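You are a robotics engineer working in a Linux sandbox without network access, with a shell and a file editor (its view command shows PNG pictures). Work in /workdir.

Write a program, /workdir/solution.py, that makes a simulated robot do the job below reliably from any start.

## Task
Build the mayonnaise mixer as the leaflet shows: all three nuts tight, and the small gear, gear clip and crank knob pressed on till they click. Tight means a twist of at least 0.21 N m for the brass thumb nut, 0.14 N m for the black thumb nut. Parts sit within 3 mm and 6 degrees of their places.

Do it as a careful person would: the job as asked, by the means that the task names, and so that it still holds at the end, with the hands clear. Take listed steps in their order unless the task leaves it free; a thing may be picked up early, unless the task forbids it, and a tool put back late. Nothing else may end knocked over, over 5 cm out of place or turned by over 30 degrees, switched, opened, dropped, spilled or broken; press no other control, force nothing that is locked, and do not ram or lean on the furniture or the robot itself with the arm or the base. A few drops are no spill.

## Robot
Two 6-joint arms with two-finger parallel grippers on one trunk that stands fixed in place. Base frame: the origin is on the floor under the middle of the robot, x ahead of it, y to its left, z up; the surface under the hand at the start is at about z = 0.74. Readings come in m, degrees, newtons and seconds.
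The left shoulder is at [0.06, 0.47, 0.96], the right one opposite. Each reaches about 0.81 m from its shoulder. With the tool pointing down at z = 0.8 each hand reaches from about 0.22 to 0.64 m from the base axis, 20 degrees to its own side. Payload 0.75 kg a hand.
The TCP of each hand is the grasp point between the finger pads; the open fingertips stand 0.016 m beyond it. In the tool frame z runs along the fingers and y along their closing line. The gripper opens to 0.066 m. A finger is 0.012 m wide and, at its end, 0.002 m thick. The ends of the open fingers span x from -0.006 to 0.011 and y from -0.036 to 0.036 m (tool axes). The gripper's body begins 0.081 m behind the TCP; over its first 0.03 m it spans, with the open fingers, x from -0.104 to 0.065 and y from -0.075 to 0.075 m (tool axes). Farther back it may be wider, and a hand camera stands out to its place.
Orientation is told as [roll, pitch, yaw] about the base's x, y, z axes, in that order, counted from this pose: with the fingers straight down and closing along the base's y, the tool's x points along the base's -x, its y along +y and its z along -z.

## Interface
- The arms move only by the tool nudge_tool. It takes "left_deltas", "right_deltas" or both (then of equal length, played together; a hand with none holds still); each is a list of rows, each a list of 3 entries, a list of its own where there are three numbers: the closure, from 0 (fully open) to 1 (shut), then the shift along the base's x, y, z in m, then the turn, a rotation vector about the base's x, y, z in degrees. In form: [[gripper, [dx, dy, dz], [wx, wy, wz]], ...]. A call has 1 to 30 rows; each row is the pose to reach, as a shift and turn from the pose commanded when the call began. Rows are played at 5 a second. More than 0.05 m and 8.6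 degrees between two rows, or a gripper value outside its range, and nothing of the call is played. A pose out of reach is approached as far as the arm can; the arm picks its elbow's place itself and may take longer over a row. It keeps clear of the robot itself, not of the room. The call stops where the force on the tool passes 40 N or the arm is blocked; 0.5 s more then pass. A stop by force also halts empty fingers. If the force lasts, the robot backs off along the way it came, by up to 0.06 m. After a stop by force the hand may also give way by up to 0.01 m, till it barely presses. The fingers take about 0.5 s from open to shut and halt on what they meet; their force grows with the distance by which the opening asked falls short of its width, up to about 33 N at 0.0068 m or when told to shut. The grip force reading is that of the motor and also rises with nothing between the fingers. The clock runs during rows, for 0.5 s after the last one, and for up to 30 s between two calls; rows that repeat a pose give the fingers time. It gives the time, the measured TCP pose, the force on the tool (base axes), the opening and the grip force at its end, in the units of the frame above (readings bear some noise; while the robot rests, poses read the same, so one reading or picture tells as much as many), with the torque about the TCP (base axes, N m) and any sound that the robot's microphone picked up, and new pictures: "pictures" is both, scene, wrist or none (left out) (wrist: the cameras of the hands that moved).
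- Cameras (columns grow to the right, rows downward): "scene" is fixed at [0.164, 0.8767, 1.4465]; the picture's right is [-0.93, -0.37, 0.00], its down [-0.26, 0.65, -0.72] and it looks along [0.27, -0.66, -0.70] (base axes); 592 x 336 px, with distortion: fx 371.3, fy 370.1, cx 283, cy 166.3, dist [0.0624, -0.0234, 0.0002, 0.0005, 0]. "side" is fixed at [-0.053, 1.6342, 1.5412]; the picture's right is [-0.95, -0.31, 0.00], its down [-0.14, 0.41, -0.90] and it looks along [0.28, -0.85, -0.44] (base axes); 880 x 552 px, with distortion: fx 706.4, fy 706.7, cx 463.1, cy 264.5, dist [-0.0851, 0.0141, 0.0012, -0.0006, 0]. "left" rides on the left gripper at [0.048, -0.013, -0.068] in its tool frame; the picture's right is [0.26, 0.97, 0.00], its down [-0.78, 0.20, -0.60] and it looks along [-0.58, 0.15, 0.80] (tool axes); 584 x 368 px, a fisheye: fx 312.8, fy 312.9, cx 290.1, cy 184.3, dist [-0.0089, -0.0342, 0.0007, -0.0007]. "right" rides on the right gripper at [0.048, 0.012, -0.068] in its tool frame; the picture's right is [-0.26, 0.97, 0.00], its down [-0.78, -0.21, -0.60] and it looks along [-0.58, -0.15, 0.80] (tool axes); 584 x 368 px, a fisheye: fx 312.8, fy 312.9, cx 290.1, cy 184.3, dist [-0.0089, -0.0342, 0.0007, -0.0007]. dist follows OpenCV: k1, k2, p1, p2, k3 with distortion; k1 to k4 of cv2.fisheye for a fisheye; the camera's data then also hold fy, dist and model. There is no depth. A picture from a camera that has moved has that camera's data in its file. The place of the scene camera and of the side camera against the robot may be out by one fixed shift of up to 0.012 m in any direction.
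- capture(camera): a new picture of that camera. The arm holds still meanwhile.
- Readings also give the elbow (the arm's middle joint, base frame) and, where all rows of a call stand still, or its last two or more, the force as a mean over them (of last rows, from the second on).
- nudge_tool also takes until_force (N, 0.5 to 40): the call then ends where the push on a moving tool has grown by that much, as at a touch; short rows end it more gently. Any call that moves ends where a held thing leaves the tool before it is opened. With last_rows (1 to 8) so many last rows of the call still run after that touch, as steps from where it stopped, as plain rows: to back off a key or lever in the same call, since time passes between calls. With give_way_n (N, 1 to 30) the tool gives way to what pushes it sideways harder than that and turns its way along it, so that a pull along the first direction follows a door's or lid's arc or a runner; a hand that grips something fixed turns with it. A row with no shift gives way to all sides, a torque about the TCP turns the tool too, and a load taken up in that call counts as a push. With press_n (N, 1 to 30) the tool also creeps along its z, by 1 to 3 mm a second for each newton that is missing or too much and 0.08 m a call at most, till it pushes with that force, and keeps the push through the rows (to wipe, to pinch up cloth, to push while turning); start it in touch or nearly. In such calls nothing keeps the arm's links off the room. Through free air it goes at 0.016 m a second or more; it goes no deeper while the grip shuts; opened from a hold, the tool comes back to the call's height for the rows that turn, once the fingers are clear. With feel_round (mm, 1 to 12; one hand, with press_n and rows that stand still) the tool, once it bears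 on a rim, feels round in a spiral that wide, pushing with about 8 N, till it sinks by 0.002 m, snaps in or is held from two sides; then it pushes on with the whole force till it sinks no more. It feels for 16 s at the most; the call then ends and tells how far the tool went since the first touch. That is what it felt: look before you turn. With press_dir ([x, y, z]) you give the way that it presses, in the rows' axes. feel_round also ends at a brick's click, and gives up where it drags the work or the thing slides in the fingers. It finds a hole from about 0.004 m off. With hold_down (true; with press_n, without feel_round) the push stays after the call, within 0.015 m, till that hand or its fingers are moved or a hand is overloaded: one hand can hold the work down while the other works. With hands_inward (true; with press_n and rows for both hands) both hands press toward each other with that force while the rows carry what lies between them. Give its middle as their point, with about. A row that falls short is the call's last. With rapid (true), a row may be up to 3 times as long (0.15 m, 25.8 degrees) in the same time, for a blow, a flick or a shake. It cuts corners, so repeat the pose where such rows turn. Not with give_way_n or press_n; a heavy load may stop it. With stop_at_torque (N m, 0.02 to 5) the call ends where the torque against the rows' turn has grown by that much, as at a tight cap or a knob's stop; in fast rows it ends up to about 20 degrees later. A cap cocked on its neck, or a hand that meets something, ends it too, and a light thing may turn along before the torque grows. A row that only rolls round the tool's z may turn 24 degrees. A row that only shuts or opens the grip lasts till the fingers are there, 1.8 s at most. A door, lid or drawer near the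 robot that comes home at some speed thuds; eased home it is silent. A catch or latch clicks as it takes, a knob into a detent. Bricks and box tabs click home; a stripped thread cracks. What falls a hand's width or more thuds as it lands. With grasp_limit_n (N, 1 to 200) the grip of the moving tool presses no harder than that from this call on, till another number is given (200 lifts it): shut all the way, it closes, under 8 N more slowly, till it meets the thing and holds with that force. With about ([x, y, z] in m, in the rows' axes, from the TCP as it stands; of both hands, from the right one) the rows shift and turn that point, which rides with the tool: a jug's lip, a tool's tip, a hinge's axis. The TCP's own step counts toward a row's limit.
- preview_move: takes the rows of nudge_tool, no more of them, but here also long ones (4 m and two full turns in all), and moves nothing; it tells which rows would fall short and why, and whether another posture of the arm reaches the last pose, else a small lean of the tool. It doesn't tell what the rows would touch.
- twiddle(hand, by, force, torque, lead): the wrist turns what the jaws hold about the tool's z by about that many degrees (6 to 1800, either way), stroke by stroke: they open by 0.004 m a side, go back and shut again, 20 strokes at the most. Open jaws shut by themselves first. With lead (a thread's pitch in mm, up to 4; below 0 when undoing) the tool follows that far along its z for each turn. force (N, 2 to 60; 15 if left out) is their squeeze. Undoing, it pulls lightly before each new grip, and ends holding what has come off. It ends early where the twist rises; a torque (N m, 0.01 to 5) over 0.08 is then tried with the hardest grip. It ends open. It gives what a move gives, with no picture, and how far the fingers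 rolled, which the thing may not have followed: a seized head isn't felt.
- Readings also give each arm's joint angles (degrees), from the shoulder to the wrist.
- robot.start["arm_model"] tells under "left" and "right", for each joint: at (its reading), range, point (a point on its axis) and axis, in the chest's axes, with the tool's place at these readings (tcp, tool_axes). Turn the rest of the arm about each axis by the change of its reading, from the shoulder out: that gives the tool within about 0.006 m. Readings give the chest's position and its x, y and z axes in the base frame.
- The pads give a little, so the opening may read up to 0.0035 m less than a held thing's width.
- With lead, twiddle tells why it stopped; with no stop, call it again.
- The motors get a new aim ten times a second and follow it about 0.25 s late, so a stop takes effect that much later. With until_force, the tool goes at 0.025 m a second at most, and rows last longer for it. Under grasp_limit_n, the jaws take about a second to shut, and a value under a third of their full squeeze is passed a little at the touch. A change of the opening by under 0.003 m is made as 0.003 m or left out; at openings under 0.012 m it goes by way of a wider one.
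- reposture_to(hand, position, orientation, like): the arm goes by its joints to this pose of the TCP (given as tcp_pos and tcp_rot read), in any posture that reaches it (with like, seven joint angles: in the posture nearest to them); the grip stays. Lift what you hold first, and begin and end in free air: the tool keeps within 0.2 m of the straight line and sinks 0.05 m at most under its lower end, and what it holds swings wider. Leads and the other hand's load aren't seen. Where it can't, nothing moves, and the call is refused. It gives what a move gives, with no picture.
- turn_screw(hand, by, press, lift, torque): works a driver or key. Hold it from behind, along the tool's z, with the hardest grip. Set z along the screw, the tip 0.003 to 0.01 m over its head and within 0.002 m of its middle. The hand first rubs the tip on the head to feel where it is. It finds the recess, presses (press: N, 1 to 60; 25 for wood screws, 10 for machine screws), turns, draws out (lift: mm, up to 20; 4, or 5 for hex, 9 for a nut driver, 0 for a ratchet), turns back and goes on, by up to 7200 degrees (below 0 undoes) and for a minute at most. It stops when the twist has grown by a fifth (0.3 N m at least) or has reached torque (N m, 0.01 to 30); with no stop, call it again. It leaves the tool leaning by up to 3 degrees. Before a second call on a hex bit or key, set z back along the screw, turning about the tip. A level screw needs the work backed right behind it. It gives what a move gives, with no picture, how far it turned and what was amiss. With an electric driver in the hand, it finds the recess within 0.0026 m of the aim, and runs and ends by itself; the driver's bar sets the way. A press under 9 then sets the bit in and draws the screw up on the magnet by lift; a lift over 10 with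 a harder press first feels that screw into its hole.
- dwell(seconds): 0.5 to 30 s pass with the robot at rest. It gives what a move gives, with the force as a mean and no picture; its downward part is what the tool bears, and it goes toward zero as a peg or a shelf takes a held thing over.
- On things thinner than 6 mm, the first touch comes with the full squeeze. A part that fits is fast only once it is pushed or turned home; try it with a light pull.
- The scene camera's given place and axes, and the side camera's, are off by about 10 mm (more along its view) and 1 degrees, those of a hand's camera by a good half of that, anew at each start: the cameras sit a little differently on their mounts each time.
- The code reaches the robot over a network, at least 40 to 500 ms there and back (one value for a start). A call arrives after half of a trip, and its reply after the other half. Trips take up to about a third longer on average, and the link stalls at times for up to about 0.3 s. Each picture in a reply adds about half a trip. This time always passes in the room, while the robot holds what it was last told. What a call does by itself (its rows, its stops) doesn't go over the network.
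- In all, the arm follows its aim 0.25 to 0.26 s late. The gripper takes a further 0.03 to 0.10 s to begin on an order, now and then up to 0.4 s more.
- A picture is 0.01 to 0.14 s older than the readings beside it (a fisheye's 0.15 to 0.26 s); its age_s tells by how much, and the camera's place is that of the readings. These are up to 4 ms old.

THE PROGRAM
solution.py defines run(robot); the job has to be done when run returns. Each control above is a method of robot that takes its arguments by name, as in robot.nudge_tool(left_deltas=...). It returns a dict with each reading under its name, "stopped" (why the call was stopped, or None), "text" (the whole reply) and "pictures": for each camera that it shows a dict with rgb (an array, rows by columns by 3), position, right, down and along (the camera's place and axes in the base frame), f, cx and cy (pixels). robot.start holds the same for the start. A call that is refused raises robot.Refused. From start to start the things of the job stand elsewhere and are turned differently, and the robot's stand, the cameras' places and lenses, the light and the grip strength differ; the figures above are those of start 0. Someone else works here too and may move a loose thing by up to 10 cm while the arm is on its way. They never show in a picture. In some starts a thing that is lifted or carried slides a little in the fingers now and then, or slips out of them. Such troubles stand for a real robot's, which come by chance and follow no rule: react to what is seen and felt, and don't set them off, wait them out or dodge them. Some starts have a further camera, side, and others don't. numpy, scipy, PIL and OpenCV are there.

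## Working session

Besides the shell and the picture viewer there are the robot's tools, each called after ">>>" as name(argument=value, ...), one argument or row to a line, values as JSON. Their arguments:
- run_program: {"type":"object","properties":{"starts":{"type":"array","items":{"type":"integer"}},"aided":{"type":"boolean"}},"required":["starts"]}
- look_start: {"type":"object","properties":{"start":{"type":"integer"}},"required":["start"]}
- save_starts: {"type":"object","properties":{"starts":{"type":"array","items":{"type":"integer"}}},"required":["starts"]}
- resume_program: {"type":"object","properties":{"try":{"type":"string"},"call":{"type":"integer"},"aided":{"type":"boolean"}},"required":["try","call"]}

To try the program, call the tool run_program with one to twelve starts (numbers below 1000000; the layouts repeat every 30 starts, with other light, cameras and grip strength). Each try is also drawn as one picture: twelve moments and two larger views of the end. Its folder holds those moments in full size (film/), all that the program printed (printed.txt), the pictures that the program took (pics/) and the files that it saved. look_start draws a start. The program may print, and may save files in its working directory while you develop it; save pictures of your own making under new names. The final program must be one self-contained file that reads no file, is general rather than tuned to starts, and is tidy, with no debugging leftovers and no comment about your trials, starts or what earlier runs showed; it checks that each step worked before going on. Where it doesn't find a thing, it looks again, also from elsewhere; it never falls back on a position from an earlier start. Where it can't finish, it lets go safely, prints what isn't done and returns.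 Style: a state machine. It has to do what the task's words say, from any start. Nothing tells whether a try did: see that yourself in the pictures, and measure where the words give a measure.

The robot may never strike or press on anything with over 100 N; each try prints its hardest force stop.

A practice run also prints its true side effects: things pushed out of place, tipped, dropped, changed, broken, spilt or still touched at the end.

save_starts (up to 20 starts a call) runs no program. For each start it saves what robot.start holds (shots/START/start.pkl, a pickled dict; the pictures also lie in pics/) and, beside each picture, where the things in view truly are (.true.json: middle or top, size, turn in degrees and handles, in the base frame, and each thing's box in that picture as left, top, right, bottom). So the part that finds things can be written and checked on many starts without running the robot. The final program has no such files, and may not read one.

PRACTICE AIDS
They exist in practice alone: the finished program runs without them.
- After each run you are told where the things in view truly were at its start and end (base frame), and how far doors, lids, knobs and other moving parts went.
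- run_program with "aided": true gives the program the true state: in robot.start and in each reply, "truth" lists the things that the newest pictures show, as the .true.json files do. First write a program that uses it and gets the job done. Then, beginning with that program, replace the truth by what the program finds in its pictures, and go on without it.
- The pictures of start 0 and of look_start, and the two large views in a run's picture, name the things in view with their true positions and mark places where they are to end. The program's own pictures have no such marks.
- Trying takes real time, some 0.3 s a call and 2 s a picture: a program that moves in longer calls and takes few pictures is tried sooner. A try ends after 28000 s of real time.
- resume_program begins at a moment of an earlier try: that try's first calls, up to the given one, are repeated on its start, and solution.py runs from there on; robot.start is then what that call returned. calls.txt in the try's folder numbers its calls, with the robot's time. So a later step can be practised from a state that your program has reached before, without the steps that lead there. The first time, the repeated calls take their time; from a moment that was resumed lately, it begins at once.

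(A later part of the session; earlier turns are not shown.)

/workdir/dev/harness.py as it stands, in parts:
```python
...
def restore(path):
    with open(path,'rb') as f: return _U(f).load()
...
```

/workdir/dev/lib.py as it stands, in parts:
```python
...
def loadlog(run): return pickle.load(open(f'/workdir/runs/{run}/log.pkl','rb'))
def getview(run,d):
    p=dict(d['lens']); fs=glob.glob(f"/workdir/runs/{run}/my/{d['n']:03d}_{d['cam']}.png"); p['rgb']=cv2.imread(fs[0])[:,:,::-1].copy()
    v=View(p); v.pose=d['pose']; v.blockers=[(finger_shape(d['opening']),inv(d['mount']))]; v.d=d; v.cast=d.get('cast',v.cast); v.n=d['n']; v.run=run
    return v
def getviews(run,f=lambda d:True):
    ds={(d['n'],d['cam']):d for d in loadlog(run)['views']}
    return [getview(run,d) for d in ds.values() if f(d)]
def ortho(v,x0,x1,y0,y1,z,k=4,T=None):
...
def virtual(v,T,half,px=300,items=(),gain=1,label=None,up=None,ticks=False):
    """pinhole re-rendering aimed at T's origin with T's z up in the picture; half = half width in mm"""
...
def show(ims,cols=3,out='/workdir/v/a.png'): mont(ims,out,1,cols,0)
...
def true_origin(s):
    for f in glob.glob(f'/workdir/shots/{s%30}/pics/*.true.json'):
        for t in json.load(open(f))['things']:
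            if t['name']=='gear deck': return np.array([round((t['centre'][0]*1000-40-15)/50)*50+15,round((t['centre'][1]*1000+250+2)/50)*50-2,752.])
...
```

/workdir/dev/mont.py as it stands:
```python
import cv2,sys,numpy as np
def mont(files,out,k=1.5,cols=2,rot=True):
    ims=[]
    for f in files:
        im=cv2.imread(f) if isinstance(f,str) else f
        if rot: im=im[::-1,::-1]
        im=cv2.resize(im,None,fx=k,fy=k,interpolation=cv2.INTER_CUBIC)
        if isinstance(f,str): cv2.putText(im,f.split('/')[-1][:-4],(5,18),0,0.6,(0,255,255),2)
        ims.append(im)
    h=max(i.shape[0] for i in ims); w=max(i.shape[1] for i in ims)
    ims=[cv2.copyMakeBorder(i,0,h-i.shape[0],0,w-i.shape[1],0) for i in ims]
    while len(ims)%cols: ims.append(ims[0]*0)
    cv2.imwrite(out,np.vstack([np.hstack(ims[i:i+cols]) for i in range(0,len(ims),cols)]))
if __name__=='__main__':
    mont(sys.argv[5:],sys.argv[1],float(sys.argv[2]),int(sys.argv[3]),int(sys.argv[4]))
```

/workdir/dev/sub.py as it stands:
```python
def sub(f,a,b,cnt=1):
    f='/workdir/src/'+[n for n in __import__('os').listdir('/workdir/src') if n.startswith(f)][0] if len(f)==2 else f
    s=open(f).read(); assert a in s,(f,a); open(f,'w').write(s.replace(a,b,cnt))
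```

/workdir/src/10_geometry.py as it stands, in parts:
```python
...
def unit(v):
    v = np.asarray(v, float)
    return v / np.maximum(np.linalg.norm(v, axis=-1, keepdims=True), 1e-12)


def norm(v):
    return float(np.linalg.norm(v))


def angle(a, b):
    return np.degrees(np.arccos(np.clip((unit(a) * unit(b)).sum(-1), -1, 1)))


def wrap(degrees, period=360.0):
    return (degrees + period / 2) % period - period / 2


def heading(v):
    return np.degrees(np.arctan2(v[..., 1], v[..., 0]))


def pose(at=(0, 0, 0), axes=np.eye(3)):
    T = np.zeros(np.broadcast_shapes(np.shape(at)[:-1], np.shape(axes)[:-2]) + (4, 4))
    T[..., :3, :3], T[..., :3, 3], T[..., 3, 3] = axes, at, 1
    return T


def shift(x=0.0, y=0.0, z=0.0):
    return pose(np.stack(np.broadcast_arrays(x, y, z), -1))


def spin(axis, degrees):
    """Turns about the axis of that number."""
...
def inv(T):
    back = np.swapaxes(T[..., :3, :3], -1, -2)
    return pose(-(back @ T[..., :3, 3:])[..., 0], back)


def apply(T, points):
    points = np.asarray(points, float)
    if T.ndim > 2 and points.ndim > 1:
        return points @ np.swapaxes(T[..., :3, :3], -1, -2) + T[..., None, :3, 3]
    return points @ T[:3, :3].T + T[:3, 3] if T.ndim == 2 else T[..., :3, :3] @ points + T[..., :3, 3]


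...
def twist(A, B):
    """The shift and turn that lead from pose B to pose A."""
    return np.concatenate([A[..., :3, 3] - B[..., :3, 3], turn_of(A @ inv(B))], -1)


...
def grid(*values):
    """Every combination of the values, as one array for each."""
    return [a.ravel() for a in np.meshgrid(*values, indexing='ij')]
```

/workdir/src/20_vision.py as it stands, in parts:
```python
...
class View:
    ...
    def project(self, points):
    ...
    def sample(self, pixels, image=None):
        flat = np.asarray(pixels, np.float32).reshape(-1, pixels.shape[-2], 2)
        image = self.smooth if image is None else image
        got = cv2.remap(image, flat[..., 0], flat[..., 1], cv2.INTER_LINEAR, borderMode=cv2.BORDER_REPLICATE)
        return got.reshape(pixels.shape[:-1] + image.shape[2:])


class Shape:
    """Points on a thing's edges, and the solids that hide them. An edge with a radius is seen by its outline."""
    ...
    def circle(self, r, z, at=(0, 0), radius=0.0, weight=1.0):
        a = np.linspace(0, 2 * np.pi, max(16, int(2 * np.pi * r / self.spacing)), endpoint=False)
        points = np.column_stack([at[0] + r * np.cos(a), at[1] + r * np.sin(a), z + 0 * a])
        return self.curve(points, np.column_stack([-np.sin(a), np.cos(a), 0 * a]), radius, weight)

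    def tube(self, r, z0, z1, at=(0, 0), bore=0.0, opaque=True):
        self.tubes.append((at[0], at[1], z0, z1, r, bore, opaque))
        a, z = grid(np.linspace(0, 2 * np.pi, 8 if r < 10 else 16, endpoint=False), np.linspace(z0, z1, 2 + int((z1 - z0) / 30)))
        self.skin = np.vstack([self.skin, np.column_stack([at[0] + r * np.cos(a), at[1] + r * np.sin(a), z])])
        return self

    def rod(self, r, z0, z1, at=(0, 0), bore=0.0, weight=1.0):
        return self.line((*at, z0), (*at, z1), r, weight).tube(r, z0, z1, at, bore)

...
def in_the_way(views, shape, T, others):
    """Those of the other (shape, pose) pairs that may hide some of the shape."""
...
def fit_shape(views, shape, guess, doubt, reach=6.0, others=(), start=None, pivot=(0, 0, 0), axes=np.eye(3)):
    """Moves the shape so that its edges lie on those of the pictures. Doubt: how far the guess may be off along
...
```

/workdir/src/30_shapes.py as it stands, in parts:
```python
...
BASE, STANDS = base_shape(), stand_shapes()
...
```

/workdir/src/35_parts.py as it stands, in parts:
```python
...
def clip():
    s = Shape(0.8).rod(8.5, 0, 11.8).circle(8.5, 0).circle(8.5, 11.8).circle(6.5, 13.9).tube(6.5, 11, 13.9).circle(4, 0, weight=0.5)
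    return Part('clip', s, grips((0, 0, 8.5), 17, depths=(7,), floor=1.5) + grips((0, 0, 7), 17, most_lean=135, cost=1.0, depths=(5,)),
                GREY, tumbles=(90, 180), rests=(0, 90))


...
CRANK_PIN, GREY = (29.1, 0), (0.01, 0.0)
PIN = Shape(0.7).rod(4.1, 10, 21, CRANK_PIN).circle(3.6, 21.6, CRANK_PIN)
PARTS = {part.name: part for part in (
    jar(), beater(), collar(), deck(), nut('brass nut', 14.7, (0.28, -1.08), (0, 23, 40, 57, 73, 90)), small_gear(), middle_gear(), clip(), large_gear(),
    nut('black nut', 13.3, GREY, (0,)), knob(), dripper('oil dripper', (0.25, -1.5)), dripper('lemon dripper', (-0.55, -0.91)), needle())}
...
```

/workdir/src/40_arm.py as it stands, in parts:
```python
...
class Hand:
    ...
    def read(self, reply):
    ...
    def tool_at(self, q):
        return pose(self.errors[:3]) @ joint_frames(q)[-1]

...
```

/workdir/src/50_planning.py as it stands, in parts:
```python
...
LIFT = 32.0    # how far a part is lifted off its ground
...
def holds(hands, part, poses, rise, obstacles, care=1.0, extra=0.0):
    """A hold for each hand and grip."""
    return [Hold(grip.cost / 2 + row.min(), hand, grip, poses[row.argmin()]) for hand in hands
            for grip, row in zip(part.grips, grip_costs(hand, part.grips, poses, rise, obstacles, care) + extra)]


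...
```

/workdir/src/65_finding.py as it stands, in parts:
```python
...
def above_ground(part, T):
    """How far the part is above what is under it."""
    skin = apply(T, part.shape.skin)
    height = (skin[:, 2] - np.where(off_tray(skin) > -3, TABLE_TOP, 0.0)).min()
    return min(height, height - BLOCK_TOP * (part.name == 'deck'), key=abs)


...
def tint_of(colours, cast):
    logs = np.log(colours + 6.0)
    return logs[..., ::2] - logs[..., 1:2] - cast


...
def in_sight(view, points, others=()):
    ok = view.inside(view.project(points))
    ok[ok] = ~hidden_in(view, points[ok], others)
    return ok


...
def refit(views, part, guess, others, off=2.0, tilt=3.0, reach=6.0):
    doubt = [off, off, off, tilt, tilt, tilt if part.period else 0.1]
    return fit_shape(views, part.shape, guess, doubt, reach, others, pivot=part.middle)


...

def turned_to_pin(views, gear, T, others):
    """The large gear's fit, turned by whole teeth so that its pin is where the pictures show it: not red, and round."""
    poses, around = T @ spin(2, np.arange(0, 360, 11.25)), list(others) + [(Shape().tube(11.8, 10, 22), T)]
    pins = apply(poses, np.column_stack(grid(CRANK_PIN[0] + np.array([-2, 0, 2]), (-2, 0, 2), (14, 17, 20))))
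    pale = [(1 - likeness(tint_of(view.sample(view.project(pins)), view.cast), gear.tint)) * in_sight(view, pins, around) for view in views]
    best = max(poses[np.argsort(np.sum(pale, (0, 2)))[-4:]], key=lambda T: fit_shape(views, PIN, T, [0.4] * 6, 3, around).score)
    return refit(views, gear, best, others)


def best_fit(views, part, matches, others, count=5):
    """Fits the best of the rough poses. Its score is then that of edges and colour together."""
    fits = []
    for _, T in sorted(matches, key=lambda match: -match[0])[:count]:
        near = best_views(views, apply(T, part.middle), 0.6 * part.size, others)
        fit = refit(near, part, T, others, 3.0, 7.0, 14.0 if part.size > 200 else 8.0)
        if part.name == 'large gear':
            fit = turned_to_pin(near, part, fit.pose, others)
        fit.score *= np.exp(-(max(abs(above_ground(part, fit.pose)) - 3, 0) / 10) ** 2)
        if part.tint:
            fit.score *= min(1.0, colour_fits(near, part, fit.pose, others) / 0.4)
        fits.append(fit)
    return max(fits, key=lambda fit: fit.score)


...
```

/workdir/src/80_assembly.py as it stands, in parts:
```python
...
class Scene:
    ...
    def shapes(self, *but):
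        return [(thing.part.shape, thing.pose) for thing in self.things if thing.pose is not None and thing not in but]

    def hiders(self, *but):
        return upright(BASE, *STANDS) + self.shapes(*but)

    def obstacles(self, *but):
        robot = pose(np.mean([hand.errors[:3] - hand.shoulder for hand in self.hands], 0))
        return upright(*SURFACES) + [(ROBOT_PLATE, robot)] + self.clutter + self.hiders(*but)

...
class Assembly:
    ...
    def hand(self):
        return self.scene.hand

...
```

```bash
cd /workdir
ls v/ | head -40; ls runs/003_start0 runs/004_start0 runs/004_start0/pics | head -40
```

```text
a.png
ov0.png
ov1.png
ov2.png
s0_left.png
s0_right.png
s0_scene.png
s0_side.png
runs/003_start0:
calls.txt
film
film.png
log.pkl
pics
printed.txt
solution.py

runs/004_start0:
calls.txt
film
film.png
log.pkl
pics
printed.txt
solution.py

runs/004_start0/pics:
000_left.json
000_left.png
000_right.json
000_right.png
000_scene.json
000_scene.png
000_side.json
000_side.png
002_left.json
002_left.png
004_left.json
004_left.png
005_left.json
005_left.png
006_left.json
006_left.png
008_left.json
008_left.png
009_left.json
009_left.png
010_left.json
```

```bash
cd /workdir && export OMP_NUM_THREADS=1 && cat > dev/t.py <<'EOF'
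exec(open('/workdir/dev/lib.py').read())
# best views of the lower right part of the leaflet over all runs
best=[]
for run in [os.path.basename(d) for d in glob.glob('runs/02[01]_start*')]:
    try: job,_=restore(sorted(glob.glob(f'runs/{run}/ck/*.pkl'),key=lambda f:int(os.path.basename(f)[:-4]))[-1])
    except Exception as e: continue
    T=job.scene.clutter[0][1]
    for d in loadlog(run)['views']:
        c=apply(T,(25,30,45)); e=d['pose'][:3,3]; p=apply(inv(d['pose']),c)
        if angle(p,Z)<38: best.append((norm(p)/max(0.2,unit(e-c)@(T[:3,:3]@(-0.866,0,0.5)))**.5,run,d,T))
best.sort(key=lambda b:b[0]); ims=[]
for s,run,d,T in best[:2]:
    v=getview(run,d); L=T@spin(1,-60)
    im=ortho(v,0,110,-205,205,0,4,L); ims.append(im); print(s,run,d['n'])
show(ims,1)
EOF
python3 dev/t.py
```

```text
246.59396014688338 021_start56 100
246.59396014688338 021_start56 100
```

View /workdir/v/a.png

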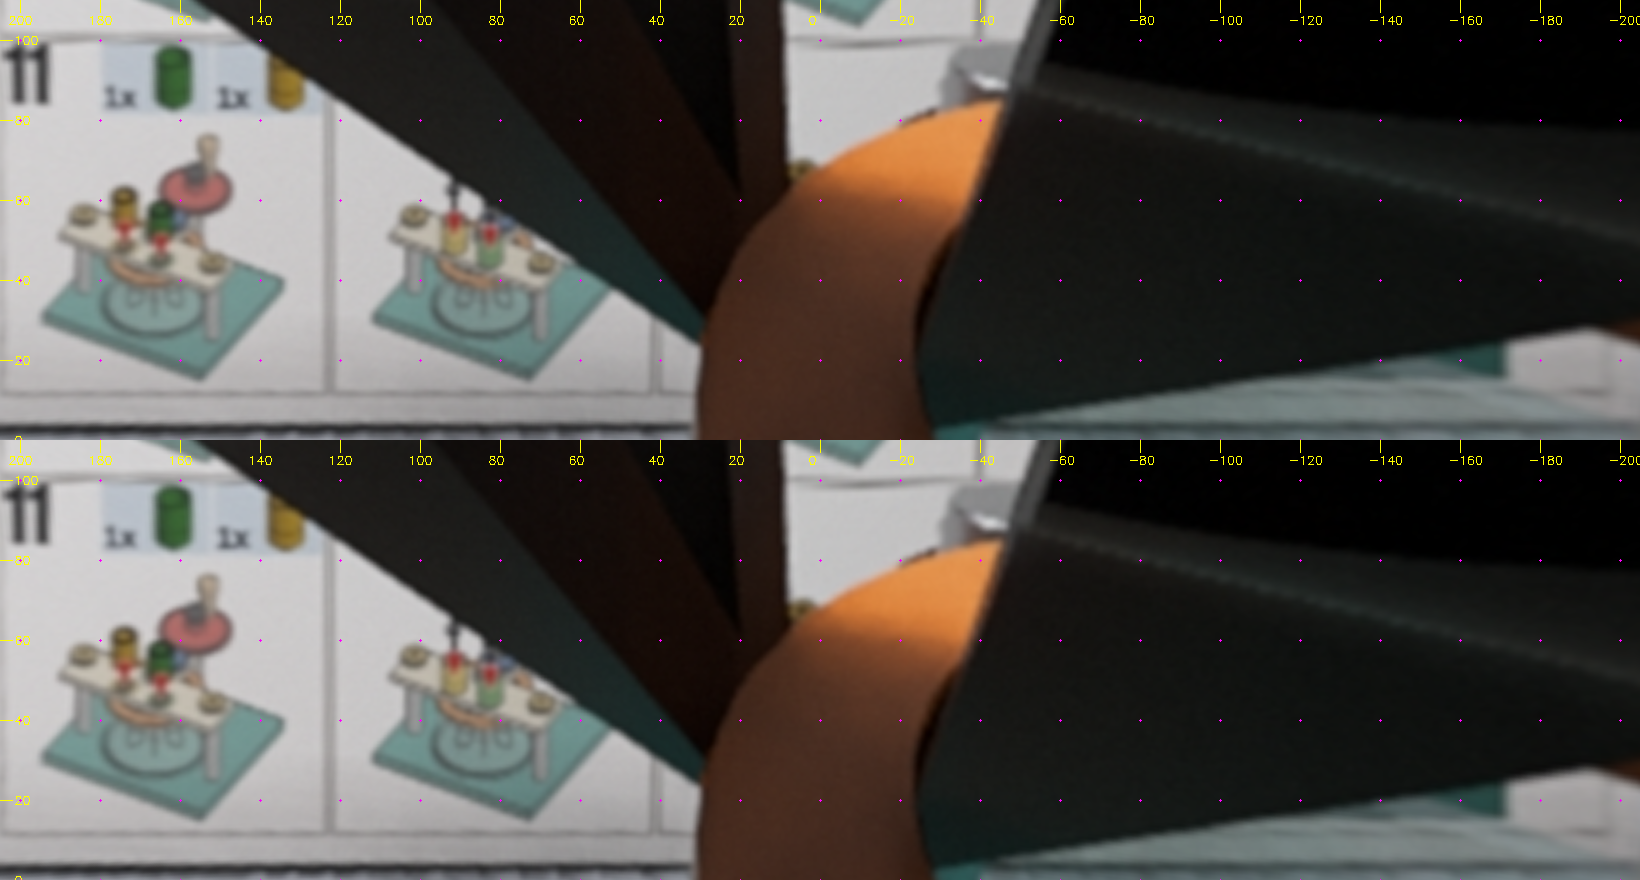

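```bash
cd /workdir && export OMP_NUM_THREADS=1 && cat > dev/t.py <<'EOF'
exec(open('/workdir/dev/lib.py').read())
best=[]
for run in [os.path.basename(d) for d in glob.glob('runs/02[01]_start*')]:
    try: job,_=restore(sorted(glob.glob(f'runs/{run}/ck/*.pkl'),key=lambda f:int(os.path.basename(f)[:-4]))[-1])
    except Exception as e: continue
    T=job.scene.clutter[0][1]
    for d in {d['n']:d for d in loadlog(run)['views']}.values():
        c=apply(T,(72,-140,125)); e=d['pose'][:3,3]; p=apply(inv(d['pose']),c)
        if angle(p,Z)<45 and p[1]/p[2]<0.05: best.append((norm(p)/max(0.2,unit(e-c)@(T[:3,:3]@(-0.866,0,0.5)))**.5,run,d,T))
best.sort(key=lambda b:b[0]); ims=[]
for s,run,d,T in best[:4]:
    v=getview(run,d); L=T@spin(1,-60)
    im=ortho(v,95,195,-210,-35,0,4.5,L); ims.append(im); print(s,run,d['n'])
show(ims,2)
EOF
python3 dev/t.py
```

```text
207.3616603604503 021_start55 70
210.8875004641357 021_start55 74
214.7882977943428 021_start57 657
242.81138605066977 021_start57 650
```

View /workdir/v/a.png

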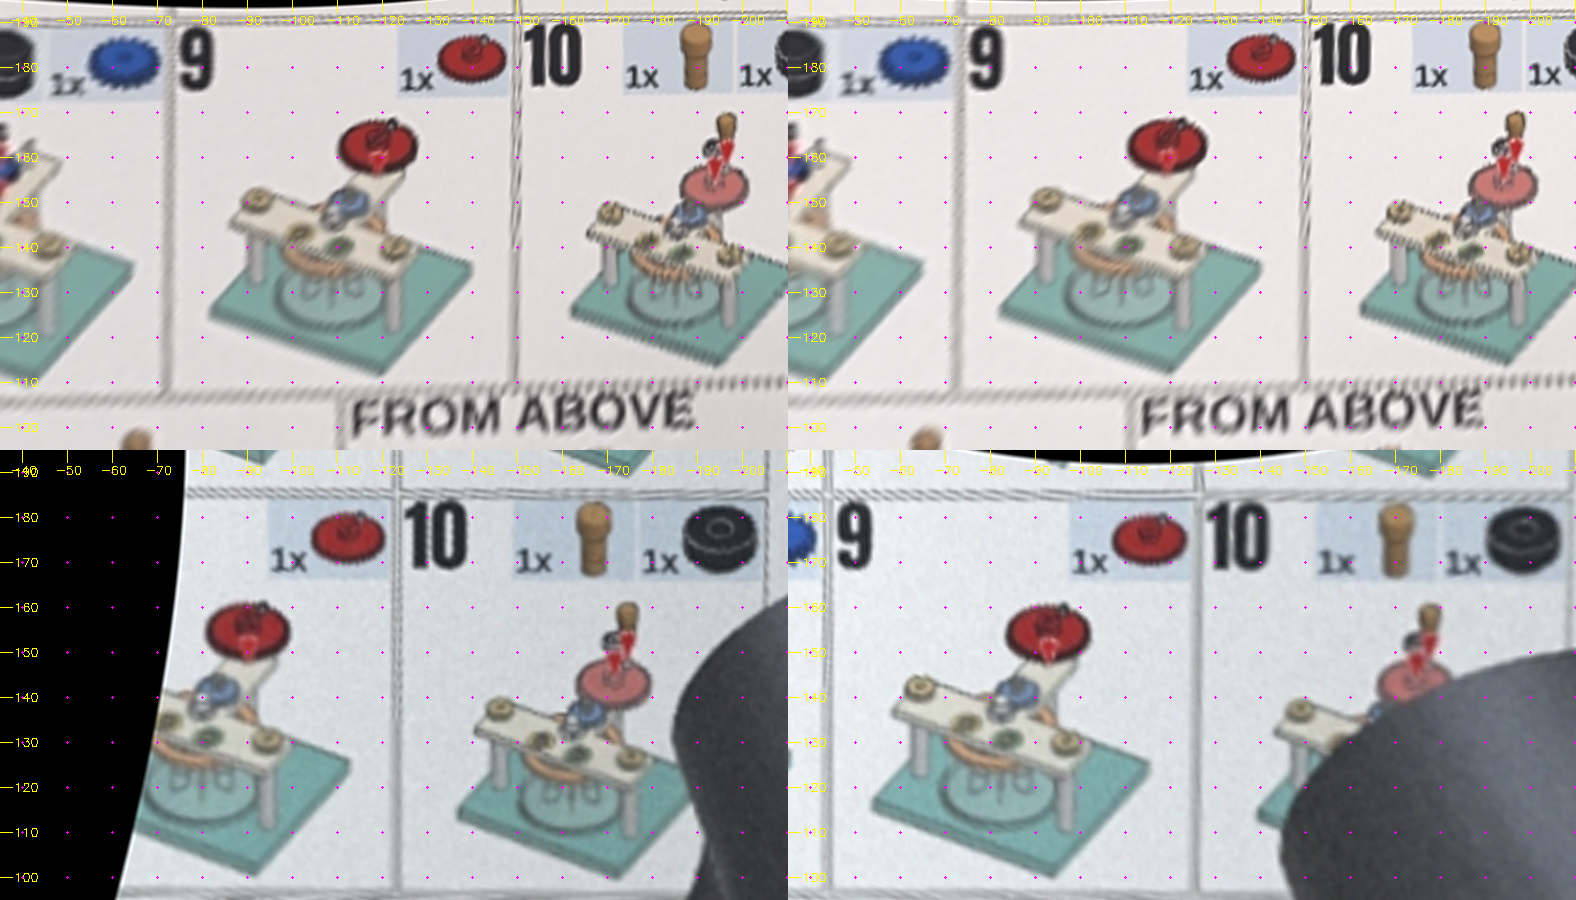

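View /workdir/start0/pics/000_side.png

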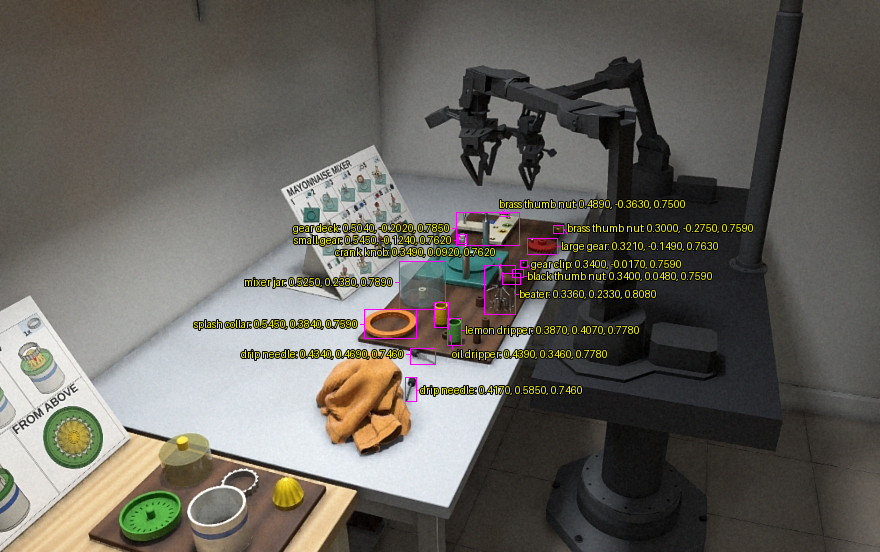

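```bash
cd /workdir && export OMP_NUM_THREADS=1 && cat > dev/t.py <<'EOF'
exec(open('/workdir/dev/lib.py').read())
run='021_start56'
job,_=restore(f'runs/{run}/ck/617.pkl'); g=job.scene.things[9]
vs=getviews(run,lambda d:d['n'] in (460,461,466,467,446,447,448,449,450,616,617,631,632)); print([v.n for v in vs])
ims=[virtual(v,g.pose@shift(15,0,18),45,420,[(g.part.shape,g.pose)] if k else [],gain=1.5,label=v.n) for v in vs[:8] for k in (0,)]
show(ims,4)
EOF
python3 dev/t.py
```

```text
[448, 449, 450, 466, 467, 617, 631, 632]
```

View /workdir/v/a.png

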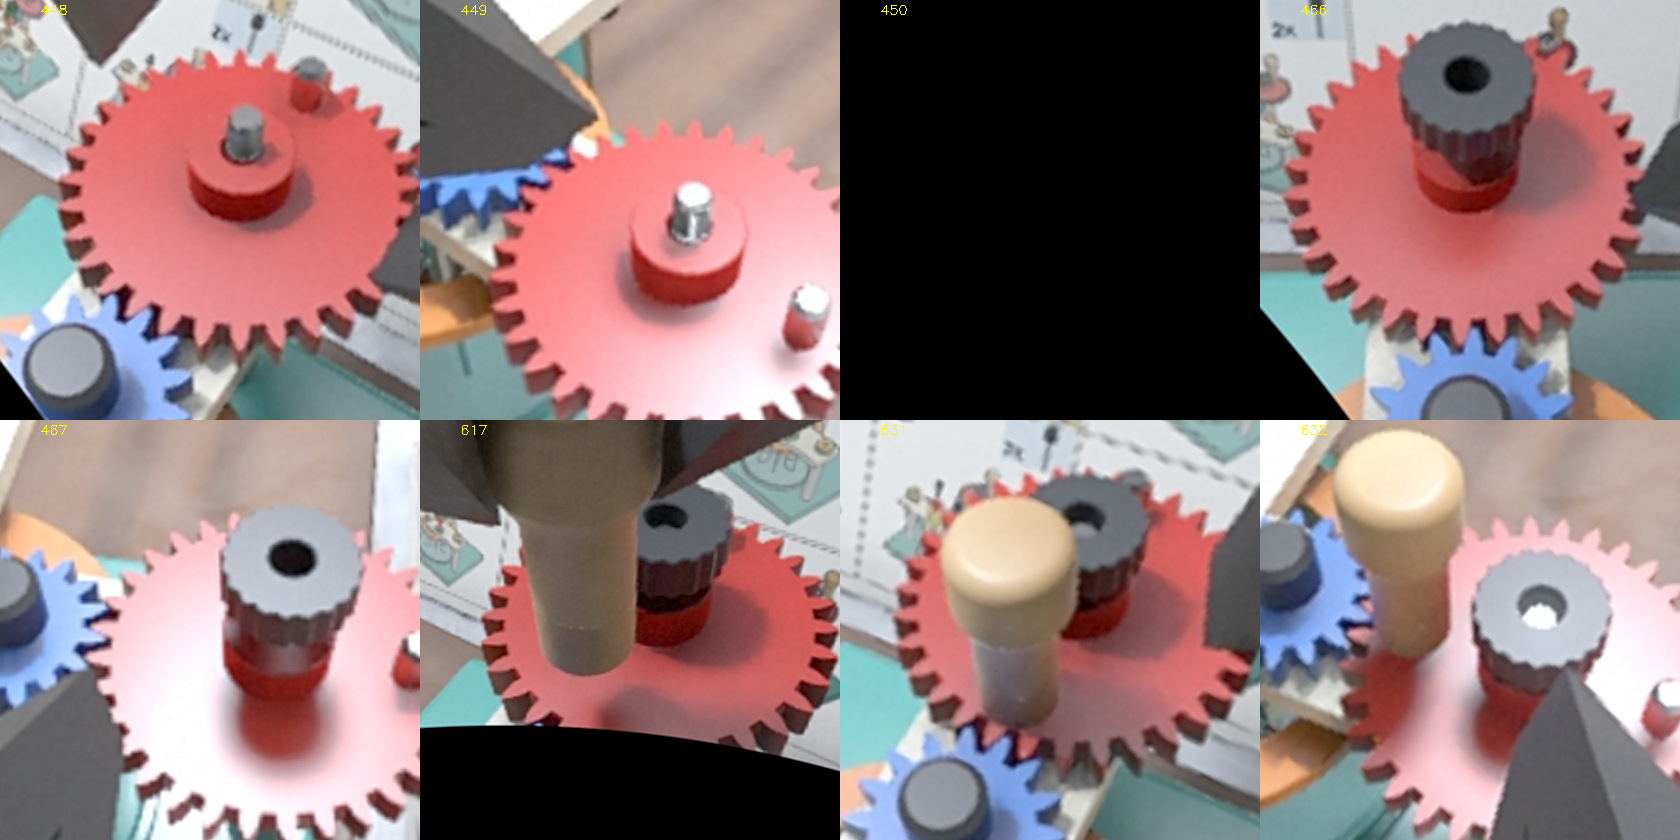

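```bash
cd /workdir && export OMP_NUM_THREADS=1 && cat > dev/pin_data.py <<'EOF'
exec(open('/workdir/dev/lib.py').read())
VERBOSE=False
G=PARTS['large gear']; cases=[]
for d in sorted(glob.glob('runs/019_*')+glob.glob('runs/02[01]_start*')):
    run=os.path.basename(d); log=loadlog(run); O=true_origin(int(run.split('start')[1]))
    cks=sorted(int(os.path.basename(f)[:-4]) for f in glob.glob(f'runs/{run}/ck/*.pkl'))
    groups={}
    for v in {v['n']:v for v in log['views']}.values():
        t=v['tag']
        if isinstance(t,tuple) and (t[0]==9 or t[0] in('look_at_part','check_part') and t[1] in (9,10) and (t[0]=='check_part' or t[1]==9)): groups.setdefault(max(c for c in cks if c<v['n']) if t[0]!=9 else cks[-1],[]).append(v)
    for c,vs in list(groups.items())[:5]:
        job,_=restore(f'runs/{run}/ck/{c}.pkl'); th=job.scene.things[9]
        ts=[t for cl in log['calls'] if cl['n']<=vs[-1]['n'] for t in cl['rep'].get('truth',[]) if t['name']=='large gear']
        if th.pose is None or len(vs)!=2: continue
        V=[getview(run,v) for v in vs]; others=job.scene.hiders(th)
        T=th.pose@spin(2,ts[-1]['yaw']+90-heading(th.pose[:3,0])); T[:2,3]=(np.array(ts[-1]['centre'])*1000-O)[:2] if norm((np.array(ts[-1]['centre'])*1000-O-T[:3,3])[:2])>12 else T[:2,3]
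        f=refit(V,G,T,others,3,3)
        cases.append((run,c,vs,f.pose)); print(run[-2:],c,f'{f.score:.2f}',int(wrap(heading(f.pose[:3,0])-ts[-1]['yaw']-90)),int(wrap(heading(turned_to_pin(V,G,f.pose,others).pose[:3,0])-heading(f.pose[:3,0]))),end=' | ')
pickle.dump(cases,open('/tmp/pin.pkl','wb'))
EOF
python3 dev/pin_data.py
```

```text
36 69 0.62 0 0 | 37 71 0.78 0 -11 | 38 69 0.67 0 0 | 39 69 0.60 0 0 | 40 69 0.63 0 0 | 41 69 0.68 0 0 | 42 70 0.65 0 0 | 43 69 0.69 0 0 | 44 70 0.62 0 0 | 45 71 0.66 0 0 | 46 70 0.70 0 56 | 47 71 0.61 0 0 | 48 69 0.54 0 0 | 49 439 0.64 0 0 | 49 459 0.68 0 -22 | 49 481 0.73 0 -101 | 49 622 0.55 0 0 | 49 656 0.13 1 -94 | 52 374 0.65 0 0 | 52 392 0.70 0 11 | 52 394 0.73 0 0 | 52 396 0.69 -1 0 | 55 420 0.77 0 -22 | 55 441 0.71 0 0 | 55 462 0.72 0 0 | 55 660 0.71 0 0 | 55 710 0.74 0 0 | 56 428 0.64 0 0 | 56 447 0.69 0 0 | 56 465 0.75 0 -112 | 56 606 0.74 0 135 | 57 476 0.64 0 0 | 57 494 0.67 0 11 | 57 512 0.70 0 -146 | 57 599 0.73 1 -123 | 
```

```bash
cd /workdir && export OMP_NUM_THREADS=1 && cat > dev/t.py <<'EOF'
exec(open('/workdir/dev/lib.py').read())
cases=pickle.load(open('/tmp/pin.pkl','rb')); ims=[]
for run,c,vs,T in cases:
    if (run[-2:],c) in (('37',71),('46',70),('49',459),('49',481),('52',392),('55',420),('56',606),('57',494),('57',599),('40',69),('48',69),('44',70)):
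        for d in vs: ims.append(virtual(getview(run,d),T@shift(29.1,0,16),16,200,[(PIN,T)] if len(ims)%4==0 else [],gain=1.2,label=run[-2:]+f' {c}'))
show(ims,8)
EOF
python3 dev/t.py
```

```text
(no output)
```

View /workdir/v/a.png

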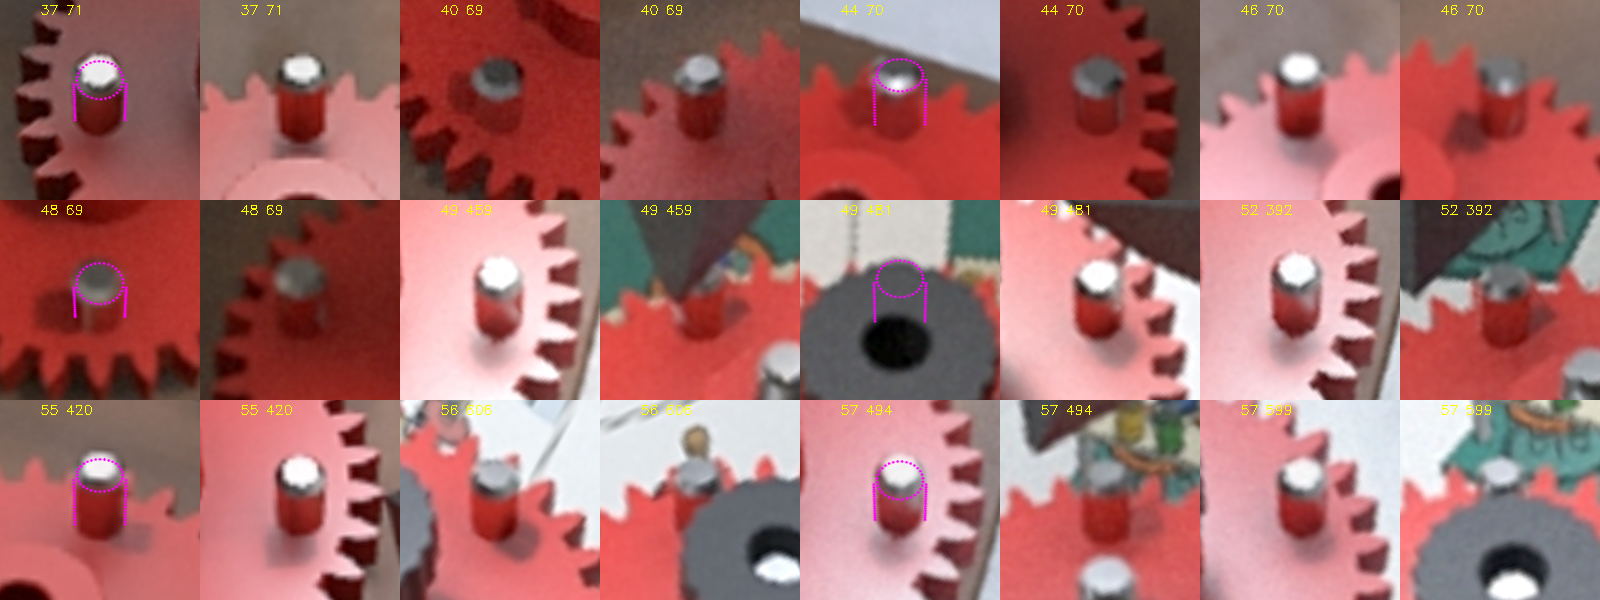

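```bash
cd /workdir && export OMP_NUM_THREADS=1 && cat > /tmp/e.py <<'EOF'
exec(open('/workdir/dev/sub.py').read())
sub('35',"PIN = Shape(0.7).rod(4.1, 10, 21, CRANK_PIN).circle(3.6, 21.6, CRANK_PIN)","PIN = Shape(0.7).rod(3.95, 10, 21.3, CRANK_PIN).circle(3.95, 21.3, CRANK_PIN).circle(3.95, 10, CRANK_PIN).circle(2.9, 22.5, CRANK_PIN)")
s=open('/workdir/src/65_finding.py').read()
a=s.index('def turned_to_pin'); b=s.index('def best_fit')
s=s[:a]+'''def turned_to_pin(views, gear, T, others):
    """The large gear's fit, turned by whole teeth so that its pin is where the pictures show it: it has edges,
    and its top is not red."""
    around = in_the_way(views, gear.shape, T, others) + [(Shape().tube(11.8, 10, 22).tube(4, 22, 32), T)]

    def evidence(T):
        top, total = apply(T, np.column_stack(grid(CRANK_PIN[0] + np.array([-1.5, 0, 1.5]), (-1.5, 0, 1.5), [22]))), 0.0
        for view in views:
            fit = fit_shape([view], PIN, T, [0.4] * 3 + [0.1] * 3, 2, around)
            red = np.clip(tint_of(view.sample(view.project(top)[None])[0], view.cast)[:, 0] - 0.2, 0, 0.5) * in_sight(view, top, around)
            total += (fit.score - 0.25) * fit.count / 90 - red.mean()
        return total
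    return refit(views, gear, max(T @ spin(2, np.arange(0, 360, 11.25)), key=evidence), others)


'''+s[b:]
open('/workdir/src/65_finding.py','w').write(s)
EOF
python3 /tmp/e.py; cat > dev/t.py <<'EOF'
exec(open('/workdir/dev/lib.py').read())
import builtins
cases=pickle.load(open('/tmp/pin.pkl','rb')); G=PARTS['large gear']; E=[]
def max(*a,**k):
    if getattr(k.get('key'),'__name__','')=='evidence':
        e=np.array([k['key'](T) for T in a[0]]); E.append(e); return a[0][e.argmax()]
    return builtins.max(*a,**k)
t0=time.time()
for run,c,vs,T in cases:
    job,_=restore(f'runs/{run}/ck/{c}.pkl'); th=job.scene.things[9]; V=[getview(run,v) for v in vs]; others=job.scene.hiders(th)
    turned_to_pin(V,G,refit(V,G,T,others).pose,others); e=E[-1]
    print(run[-2:],c,f'{e[0]:.2f}/{e[1:].max():.2f}','BAD' if e.argmax() else '',end='| ')
print(time.time()-t0)
EOF
python3 dev/t.py
```

```text
36 69 0.73/-0.89 | 37 71 1.25/-0.67 | 38 69 0.89/-1.00 | 39 69 0.96/-1.15 | 40 69 1.01/-1.13 | 41 69 0.92/-0.89 | 42 70 0.30/-1.20 | 43 69 0.93/-1.07 | 44 70 0.54/-0.89 | 45 71 0.85/-1.08 | 46 70 0.92/-0.67 | 47 71 0.78/-0.75 | 48 69 0.65/-1.09 | 49 439 0.60/-0.84 | 49 459 0.84/-0.25 | 49 481 0.72/-0.30 | 49 622 0.98/-0.48 | 49 656 -1.09/-0.10 BAD| 52 374 0.86/-0.57 | 52 392 0.98/-0.35 | 52 394 1.20/-0.40 | 52 396 1.07/-0.88 | 55 420 1.29/-0.57 | 55 441 1.46/-0.65 | 55 462 1.26/-0.32 | 55 660 1.04/-0.81 | 55 710 1.03/-0.41 | 56 428 0.76/-0.26 | 56 447 1.22/-0.38 | 56 465 0.78/-0.28 | 56 606 0.75/-0.53 | 57 476 1.05/-0.72 | 57 494 1.04/-0.31 | 57 512 0.56/-0.47 | 57 599 0.86/-0.54 | 12.25872278213501
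```

```bash
cd /workdir && export OMP_NUM_THREADS=1 && cat > dev/check_test.py <<'EOF'
exec(open('/workdir/dev/lib.py').read())
import re
VERBOSE=False
for run in sys.argv[1:]:
    log=loadlog(run); O=true_origin(int(run.split('start')[1])); txt=open(f'runs/{run}/log.txt').read()
    n0=int(re.search(r'\[(\d+) .*STATE survey',txt)[1]); hands={h.name:h for h in restore(f'runs/{run}/ck/{n0}.pkl')[0].scene.hands}
    for c in [int(m) for m in re.findall(r'\[(\d+) .*STATE check_part',txt)][:18]:
        job,_=restore(f'runs/{run}/ck/{c}.pkl'); th=job.thing; scene=job.scene
        ds=list({d['n']:d for d in log['views'] if d['n']>c}.values())[:2]; V=[getview(run,d) for d in ds]
        for v in V: h=hands[v.d['cam']]; v.pose=h.tool_at(v.d['reading']+h.errors[3:9])@h.mount
        tr=lambda name,at:min([np.array(t['centre'])*1000-O for t in [cl['rep']['truth'] for cl in log['calls'] if cl['n']<=ds[-1]['n'] and any(t['name']==name for t in cl['rep'].get('truth',[]))][-1] if t['name']==name],key=lambda p:norm(p-at))
        deck=scene.things[3]; oth=scene.shapes()
        fb=fit_shape(V,BASE,np.eye(4),[4,4,.7,.2,.2,1.5],8,oth)
        s=f"{th.part.name[:8]:8} {V[0].d['cam'][0]} base {fb.score:.2f} {fb.count:3} {twist(fb.pose,np.eye(4))[[0,1,2,5]].round(1)}"
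        if deck.placed:
            D=pose((0,0,108)); fd=fit_shape(V,deck.part.shape,D,[4,4,1.5,.2,.2,1.5],8,scene.shapes(deck))
            s+=f" deck {fd.score:.2f} {fd.count:3} {twist(fd.pose,D)[[0,1,2,5]].round(1)} true {(tr('mixer jar',0))[:2].round()}"
        print(s)
EOF
python3 dev/check_test.py 021_start53 021_start52
```

```text
jar      r base 0.60 1845 [ 0.1 -0.6 -0.2 -0.1]
beater   r base 0.69 1143 [ 0.5 -0.5 -0.2 -0.1]
collar   r base 0.65 1274 [ 0.2 -0.5 -0.2  0. ]
deck     r base 0.54 477 [-0.4 -0.4  0.1 -0.1] deck 0.77 1392 [-0.8 -0.6  0.3 -0. ] true [-1.  1.]
brass nu r base 0.77 218 [-1.2 -1.   0.6 -0.2] deck 0.87 1048 [-0.9 -0.3  0.8 -0.1] true [-1.  1.]
brass nu r base 0.73 333 [-0.9  0.4 -0.8  0. ] deck 0.87 505 [-2.2  0.2  0.2  0.1] true [-2.  2.]
brass nu r base 0.75 396 [-0.9  0.7 -0.8  0.2] deck 0.88 538 [-2.1  0.3 -0.3  0.2] true [-2.  2.]
brass nu r base 0.56 144 [-1.7  1.  -1.1  0. ] deck 0.92 790 [-1.5  0.6  0.3  0.2] true [-2.  2.]
brass nu r base 0.59 389 [-0.3  1.5 -0.1 -0. ] deck 0.85 920 [-1.6  0.7  0.3  0.2] true [-2.  2.]
small ge r base 0.51 229 [-3.   0.2 -0.6  0.3] deck 0.89 1052 [-2.2  0.4  0.4  0.3] true [-2.  2.]
middle g r base 0.71 188 [ 1.   1.1 -1.   0.3] deck 0.84 959 [-1.9  0.7  0.3  0.2] true [-2.  2.]
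clip     r base 0.62 189 [ 1.4 -0.7 -0.4  0.4] deck 0.86 704 [-2.   0.5 -0.1  0.3] true [-2.  2.]
clip     r base 0.75 246 [-1.5  0.7  0.  -0.1] deck 0.91 827 [-1.9  1.   0.2  0.3] true [-2.  2.]
clip     r base 0.74 155 [-0.4 -1.5 -0.3  1.5] deck 0.88 665 [-2.2  0.4  0.5  0.4] true [-2.  2.]
clip     r base 0.59 188 [ 1.9 -0.7 -1.6  1. ] deck 0.85 545 [-1.4  0.6  0.2  0.2] true [-2.  2.]
jar      r base 0.62 1845 [ 1.2 -1.3  1.3 -0.3]
beater   r base 0.68 1678 [ 0.6 -1.2  1.2 -0.2]
collar   r base 0.69 1461 [ 0.1 -0.9  1.2 -0.1]
deck     r base 0.68 345 [ 0.3 -0.6 -0.8 -0.1] deck 0.83 1273 [-1.4 -1.1  1.2  0. ] true [-1.  0.]
brass nu r base 0.78 233 [-1.5  0.2 -0.8 -0.2] deck 0.87 546 [-1.4 -0.3 -0.1 -0. ] true [-1.  0.]
brass nu r base 0.79 252 [-1.7  0.4 -0.6  0.1] deck 0.90 439 [-1.7 -0.1 -0.1  0.2] true [-1.  1.]
brass nu r base 0.61 140 [-0.7 -0.9  0.   0.4] deck 0.93 603 [-0.8 -0.5  1.3  0.2] true [-1.  1.]
brass nu r base 0.65 484 [-0.4  0.1 -0.1 -0.4] deck 0.84 956 [-0.7 -0.1  1.   0.1] true [-1.  1.]
small ge r base 0.73 193 [-2.7 -2.7  0.9  0.4] deck 0.86 1047 [-1.2  0.8  1.8  0.3] true [-1.  1.]
small ge r base 0.68 194 [-0.1  0.8 -0.7  0. ] deck 0.82 1233 [-0.2  0.3  1.2  0.4] true [-1.  1.]
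middle g r base 0.73 233 [ 1.1 -1.  -0.3  0.5] deck 0.84 998 [-0.3 -0.1  1.8  0.3] true [-1.  1.]
clip     r base 0.72 263 [-0.2 -0.3  1.1  0.2] deck 0.87 788 [-1.   0.9  1.8  0.3] true [-1.  1.]
large ge r base 0.52 294 [-1.6 -0.4  1.   0. ] deck 0.85 594 [-0.9  0.2  1.4  0.4] true [-1.  1.]
large ge r base 0.60 228 [-4.  -0.5  0.7  0.9] deck 0.88 698 [-1.6  1.   1.6  0.3] true [-1.  1.]
```

```bash
cd /workdir && awk '/STATE look_at_part collar/{c++} c>=1' runs/021_start57/log.txt | sed 's/ cpu[0-9]*//' | head -26 | cut -c1-130; echo; grep 'beater' runs/021_start55/log.txt | sed 's/ cpu[0-9]*//' | head -20 | cut -c1-130; python3 - <<'EOF'
import pickle,re
for s,name,n1 in ((57,'splash collar',140),(55,'beater',95)):
    L=pickle.load(open(f'/workdir/runs/021_start{s}/log.pkl','rb'))['calls']; last=None; out=[]
    for c in L[:n1]:
        for t in c['rep'].get('truth',[]):
            if t['name']==name:
                k=(t['centre'],t['tilt'])
                if k!=last: out.append(f"{c['n']}:{[round(1000*a) for a in t['centre']]}t{t['tilt']}")
                last=k
    print(s,name,*out[:14])
EOF
```

```text
[82 270s] STATE look_at_part collar
[84 276s] spot collar 0.89 625 [ 0.87 -0.97 -0.3 ] 12.92 -0.39
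[84 276s] spot needle 0.28 82 [ 1.49 -1.82 -0.71] 83.69 -0.66
[84 276s] spot lemon dripper 0.55 180 [ 2.74 -2.55  1.3 ] 94.39 -0.13
[84 276s] STATE plan_move collar
[84 276s] plan left 2.44 least 1.99 lean -28 [51.1  0.  10. ] 28.1
[84 276s] STATE take_part collar
[85 282s] last look 0.79 303 [-1.3   0.89 -0.1   0.23  0.21 -0.05]
[88 286s] gripped 12.2 14.1 [-0.85 -1.25  0.33  0.25 -0.22 -0.27] 33.1
[89 288s] in hand 0.81 195 12.4 [-0.49 -0.14 -0.09 -0.05 -0.44  0.87]
[89 288s] STATE carry_part collar
[90 294s] SETBACK the left arm did not get through (stopped in row 20 (left hand): the held thing left the tool; the commanded pos
[90 294s] STATE recover collar
[91 295s] STATE choose_part collar
[91 295s] STATE search_part collar
[96 314s] SETBACK the collar is not to be seen
[96 314s] STATE recover collar
[96 314s] STATE choose_part collar
[96 314s] STATE search_part collar
[101 334s] SETBACK the collar is not to be seen
[101 334s] STATE recover collar
[101 334s] STATE choose_part collar
[101 334s] STATE search_part collar
[129 423s] claim collar 0.85 [162.7  256.09   4.2 ] True
[129 423s] STATE look_at_part collar
[132 442s] spot collar 0.89 588 [ 0.17 -0.62 -0.01] 8.87 -0.24

[43 133s] claim beater 0.37 [ 268.12 -294.33   45.25] True
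[43 133s] claim beater 0.37 [-142.59  165.12   57.36] False
[64 204s] STATE look_at_part beater
[67 218s] spot beater 0.18 1195 [-9.7  -0.83 -1.02] 2.63 -1.24
[67 218s] SETBACK the beater is not where it was
[67 218s] STATE recover beater
[67 218s] STATE choose_part beater
[67 218s] STATE search_part beater
[71 227s] SETBACK the beater is not to be seen
[71 227s] STATE recover beater
[71 227s] STATE choose_part beater
[71 227s] STATE search_part beater
[75 237s] SETBACK the beater is not to be seen
[75 237s] STATE recover beater
[75 237s] STATE choose_part beater
[75 237s] STATE search_part beater
[103 313s] claim beater 0.53 [-141.18  167.12   57.36] True
[103 313s] STATE look_at_part beater
[105 328s] spot beater 0.47 1146 [-1.8  -1.85  1.99] 0.15 1.98
[105 328s] STATE plan_move beater
57 splash collar 1:[475, 356, 757]t13 88:[477, 356, 758]t13 89:[477, 358, 789]t12 90:[577, 204, 754]t9 137:[578, 204, 754]t9 138:[578, 205, 785]t9 139:[418, -48, 1044]t12 140:[417, -55, 914]t1
55 beater 1:[322, 163, 808]t0
```

```bash
cd /workdir && export OMP_NUM_THREADS=1 && cat > dev/t.py <<'EOF'
exec(open('/workdir/dev/lib.py').read())
for run,k in (('019_start37',11),('020_start42',11),('019_start37',10)):
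    job,_=restore(sorted(glob.glob(f'runs/{run}/ck/*.pkl'),key=lambda f:int(os.path.basename(f)[:-4]))[-1]); scene=job.scene
    th=scene.things[k]; part=th.part
    def best(obs): 
        h=min(holds(scene.hands,part,th.pose@part.spins,LIFT,obs,0.5),key=lambda h:h.cost); return f'{h.cost:.1f}{h.hand.name[0]}{h.grip.lean}'
    print(run,th.middle,heading(th.pose[:3,2]),above_ground(part,th.pose),'at first',best(scene.obstacles()))
    for j,t in enumerate(scene.things[:k]):
        t.pose=t.place; print(t.part.name[:6],best(scene.obstacles()),end='; ')
    obs=scene.obstacles(); print()
    for j,o in enumerate(obs):
        b=best(obs[:j]+obs[j+1:])
        if 'inf' not in b: print('  without',j,[t.part.name for t in scene.things if t.part.shape is o[0]],apply(o[1],o[0].skin.mean(0)).round(),b)
EOF
python3 dev/t.py
```

```text
019_start37 [-108.25   73.77   10.78] -95.02658103834655 0.0 at first 3.6l-76
jar 3.6l-76; beater 3.1l-84; collar 3.1l-84; deck infl0; brass  infl0; brass  infl0; small  infl0; middle infl0; clip infl0; large  infl0; black  infl0; 
  without 1 [] [ -20.    0. -100.] 2.4l-84
  without 18 ['deck'] [ 56.  -0. 126.] 3.1l-84
020_start42 [-15.21 138.79  10.7 ] -2.0199541218823294 0.0 at first infl0
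jar 4.2l-84; beater 4.2l-84; collar 4.2l-84; deck infl0; brass  infl0; brass  infl0; small  infl0; middle infl0; clip infl0; large  infl0; black  infl0; 
  without 1 [] [ -20.    0. -100.] 2.4l-76
019_start37 [-108.55  -39.13   -0.88] -159.06257908479895 -11.076033006385611 at first infl0
jar infl0; beater infl0; collar infl0; deck infl0; brass  infl0; brass  infl0; small  infl0; middle infl0; clip infl0; large  infl0; 
  without 1 [] [ -20.    0. -100.] 1.3r10
```

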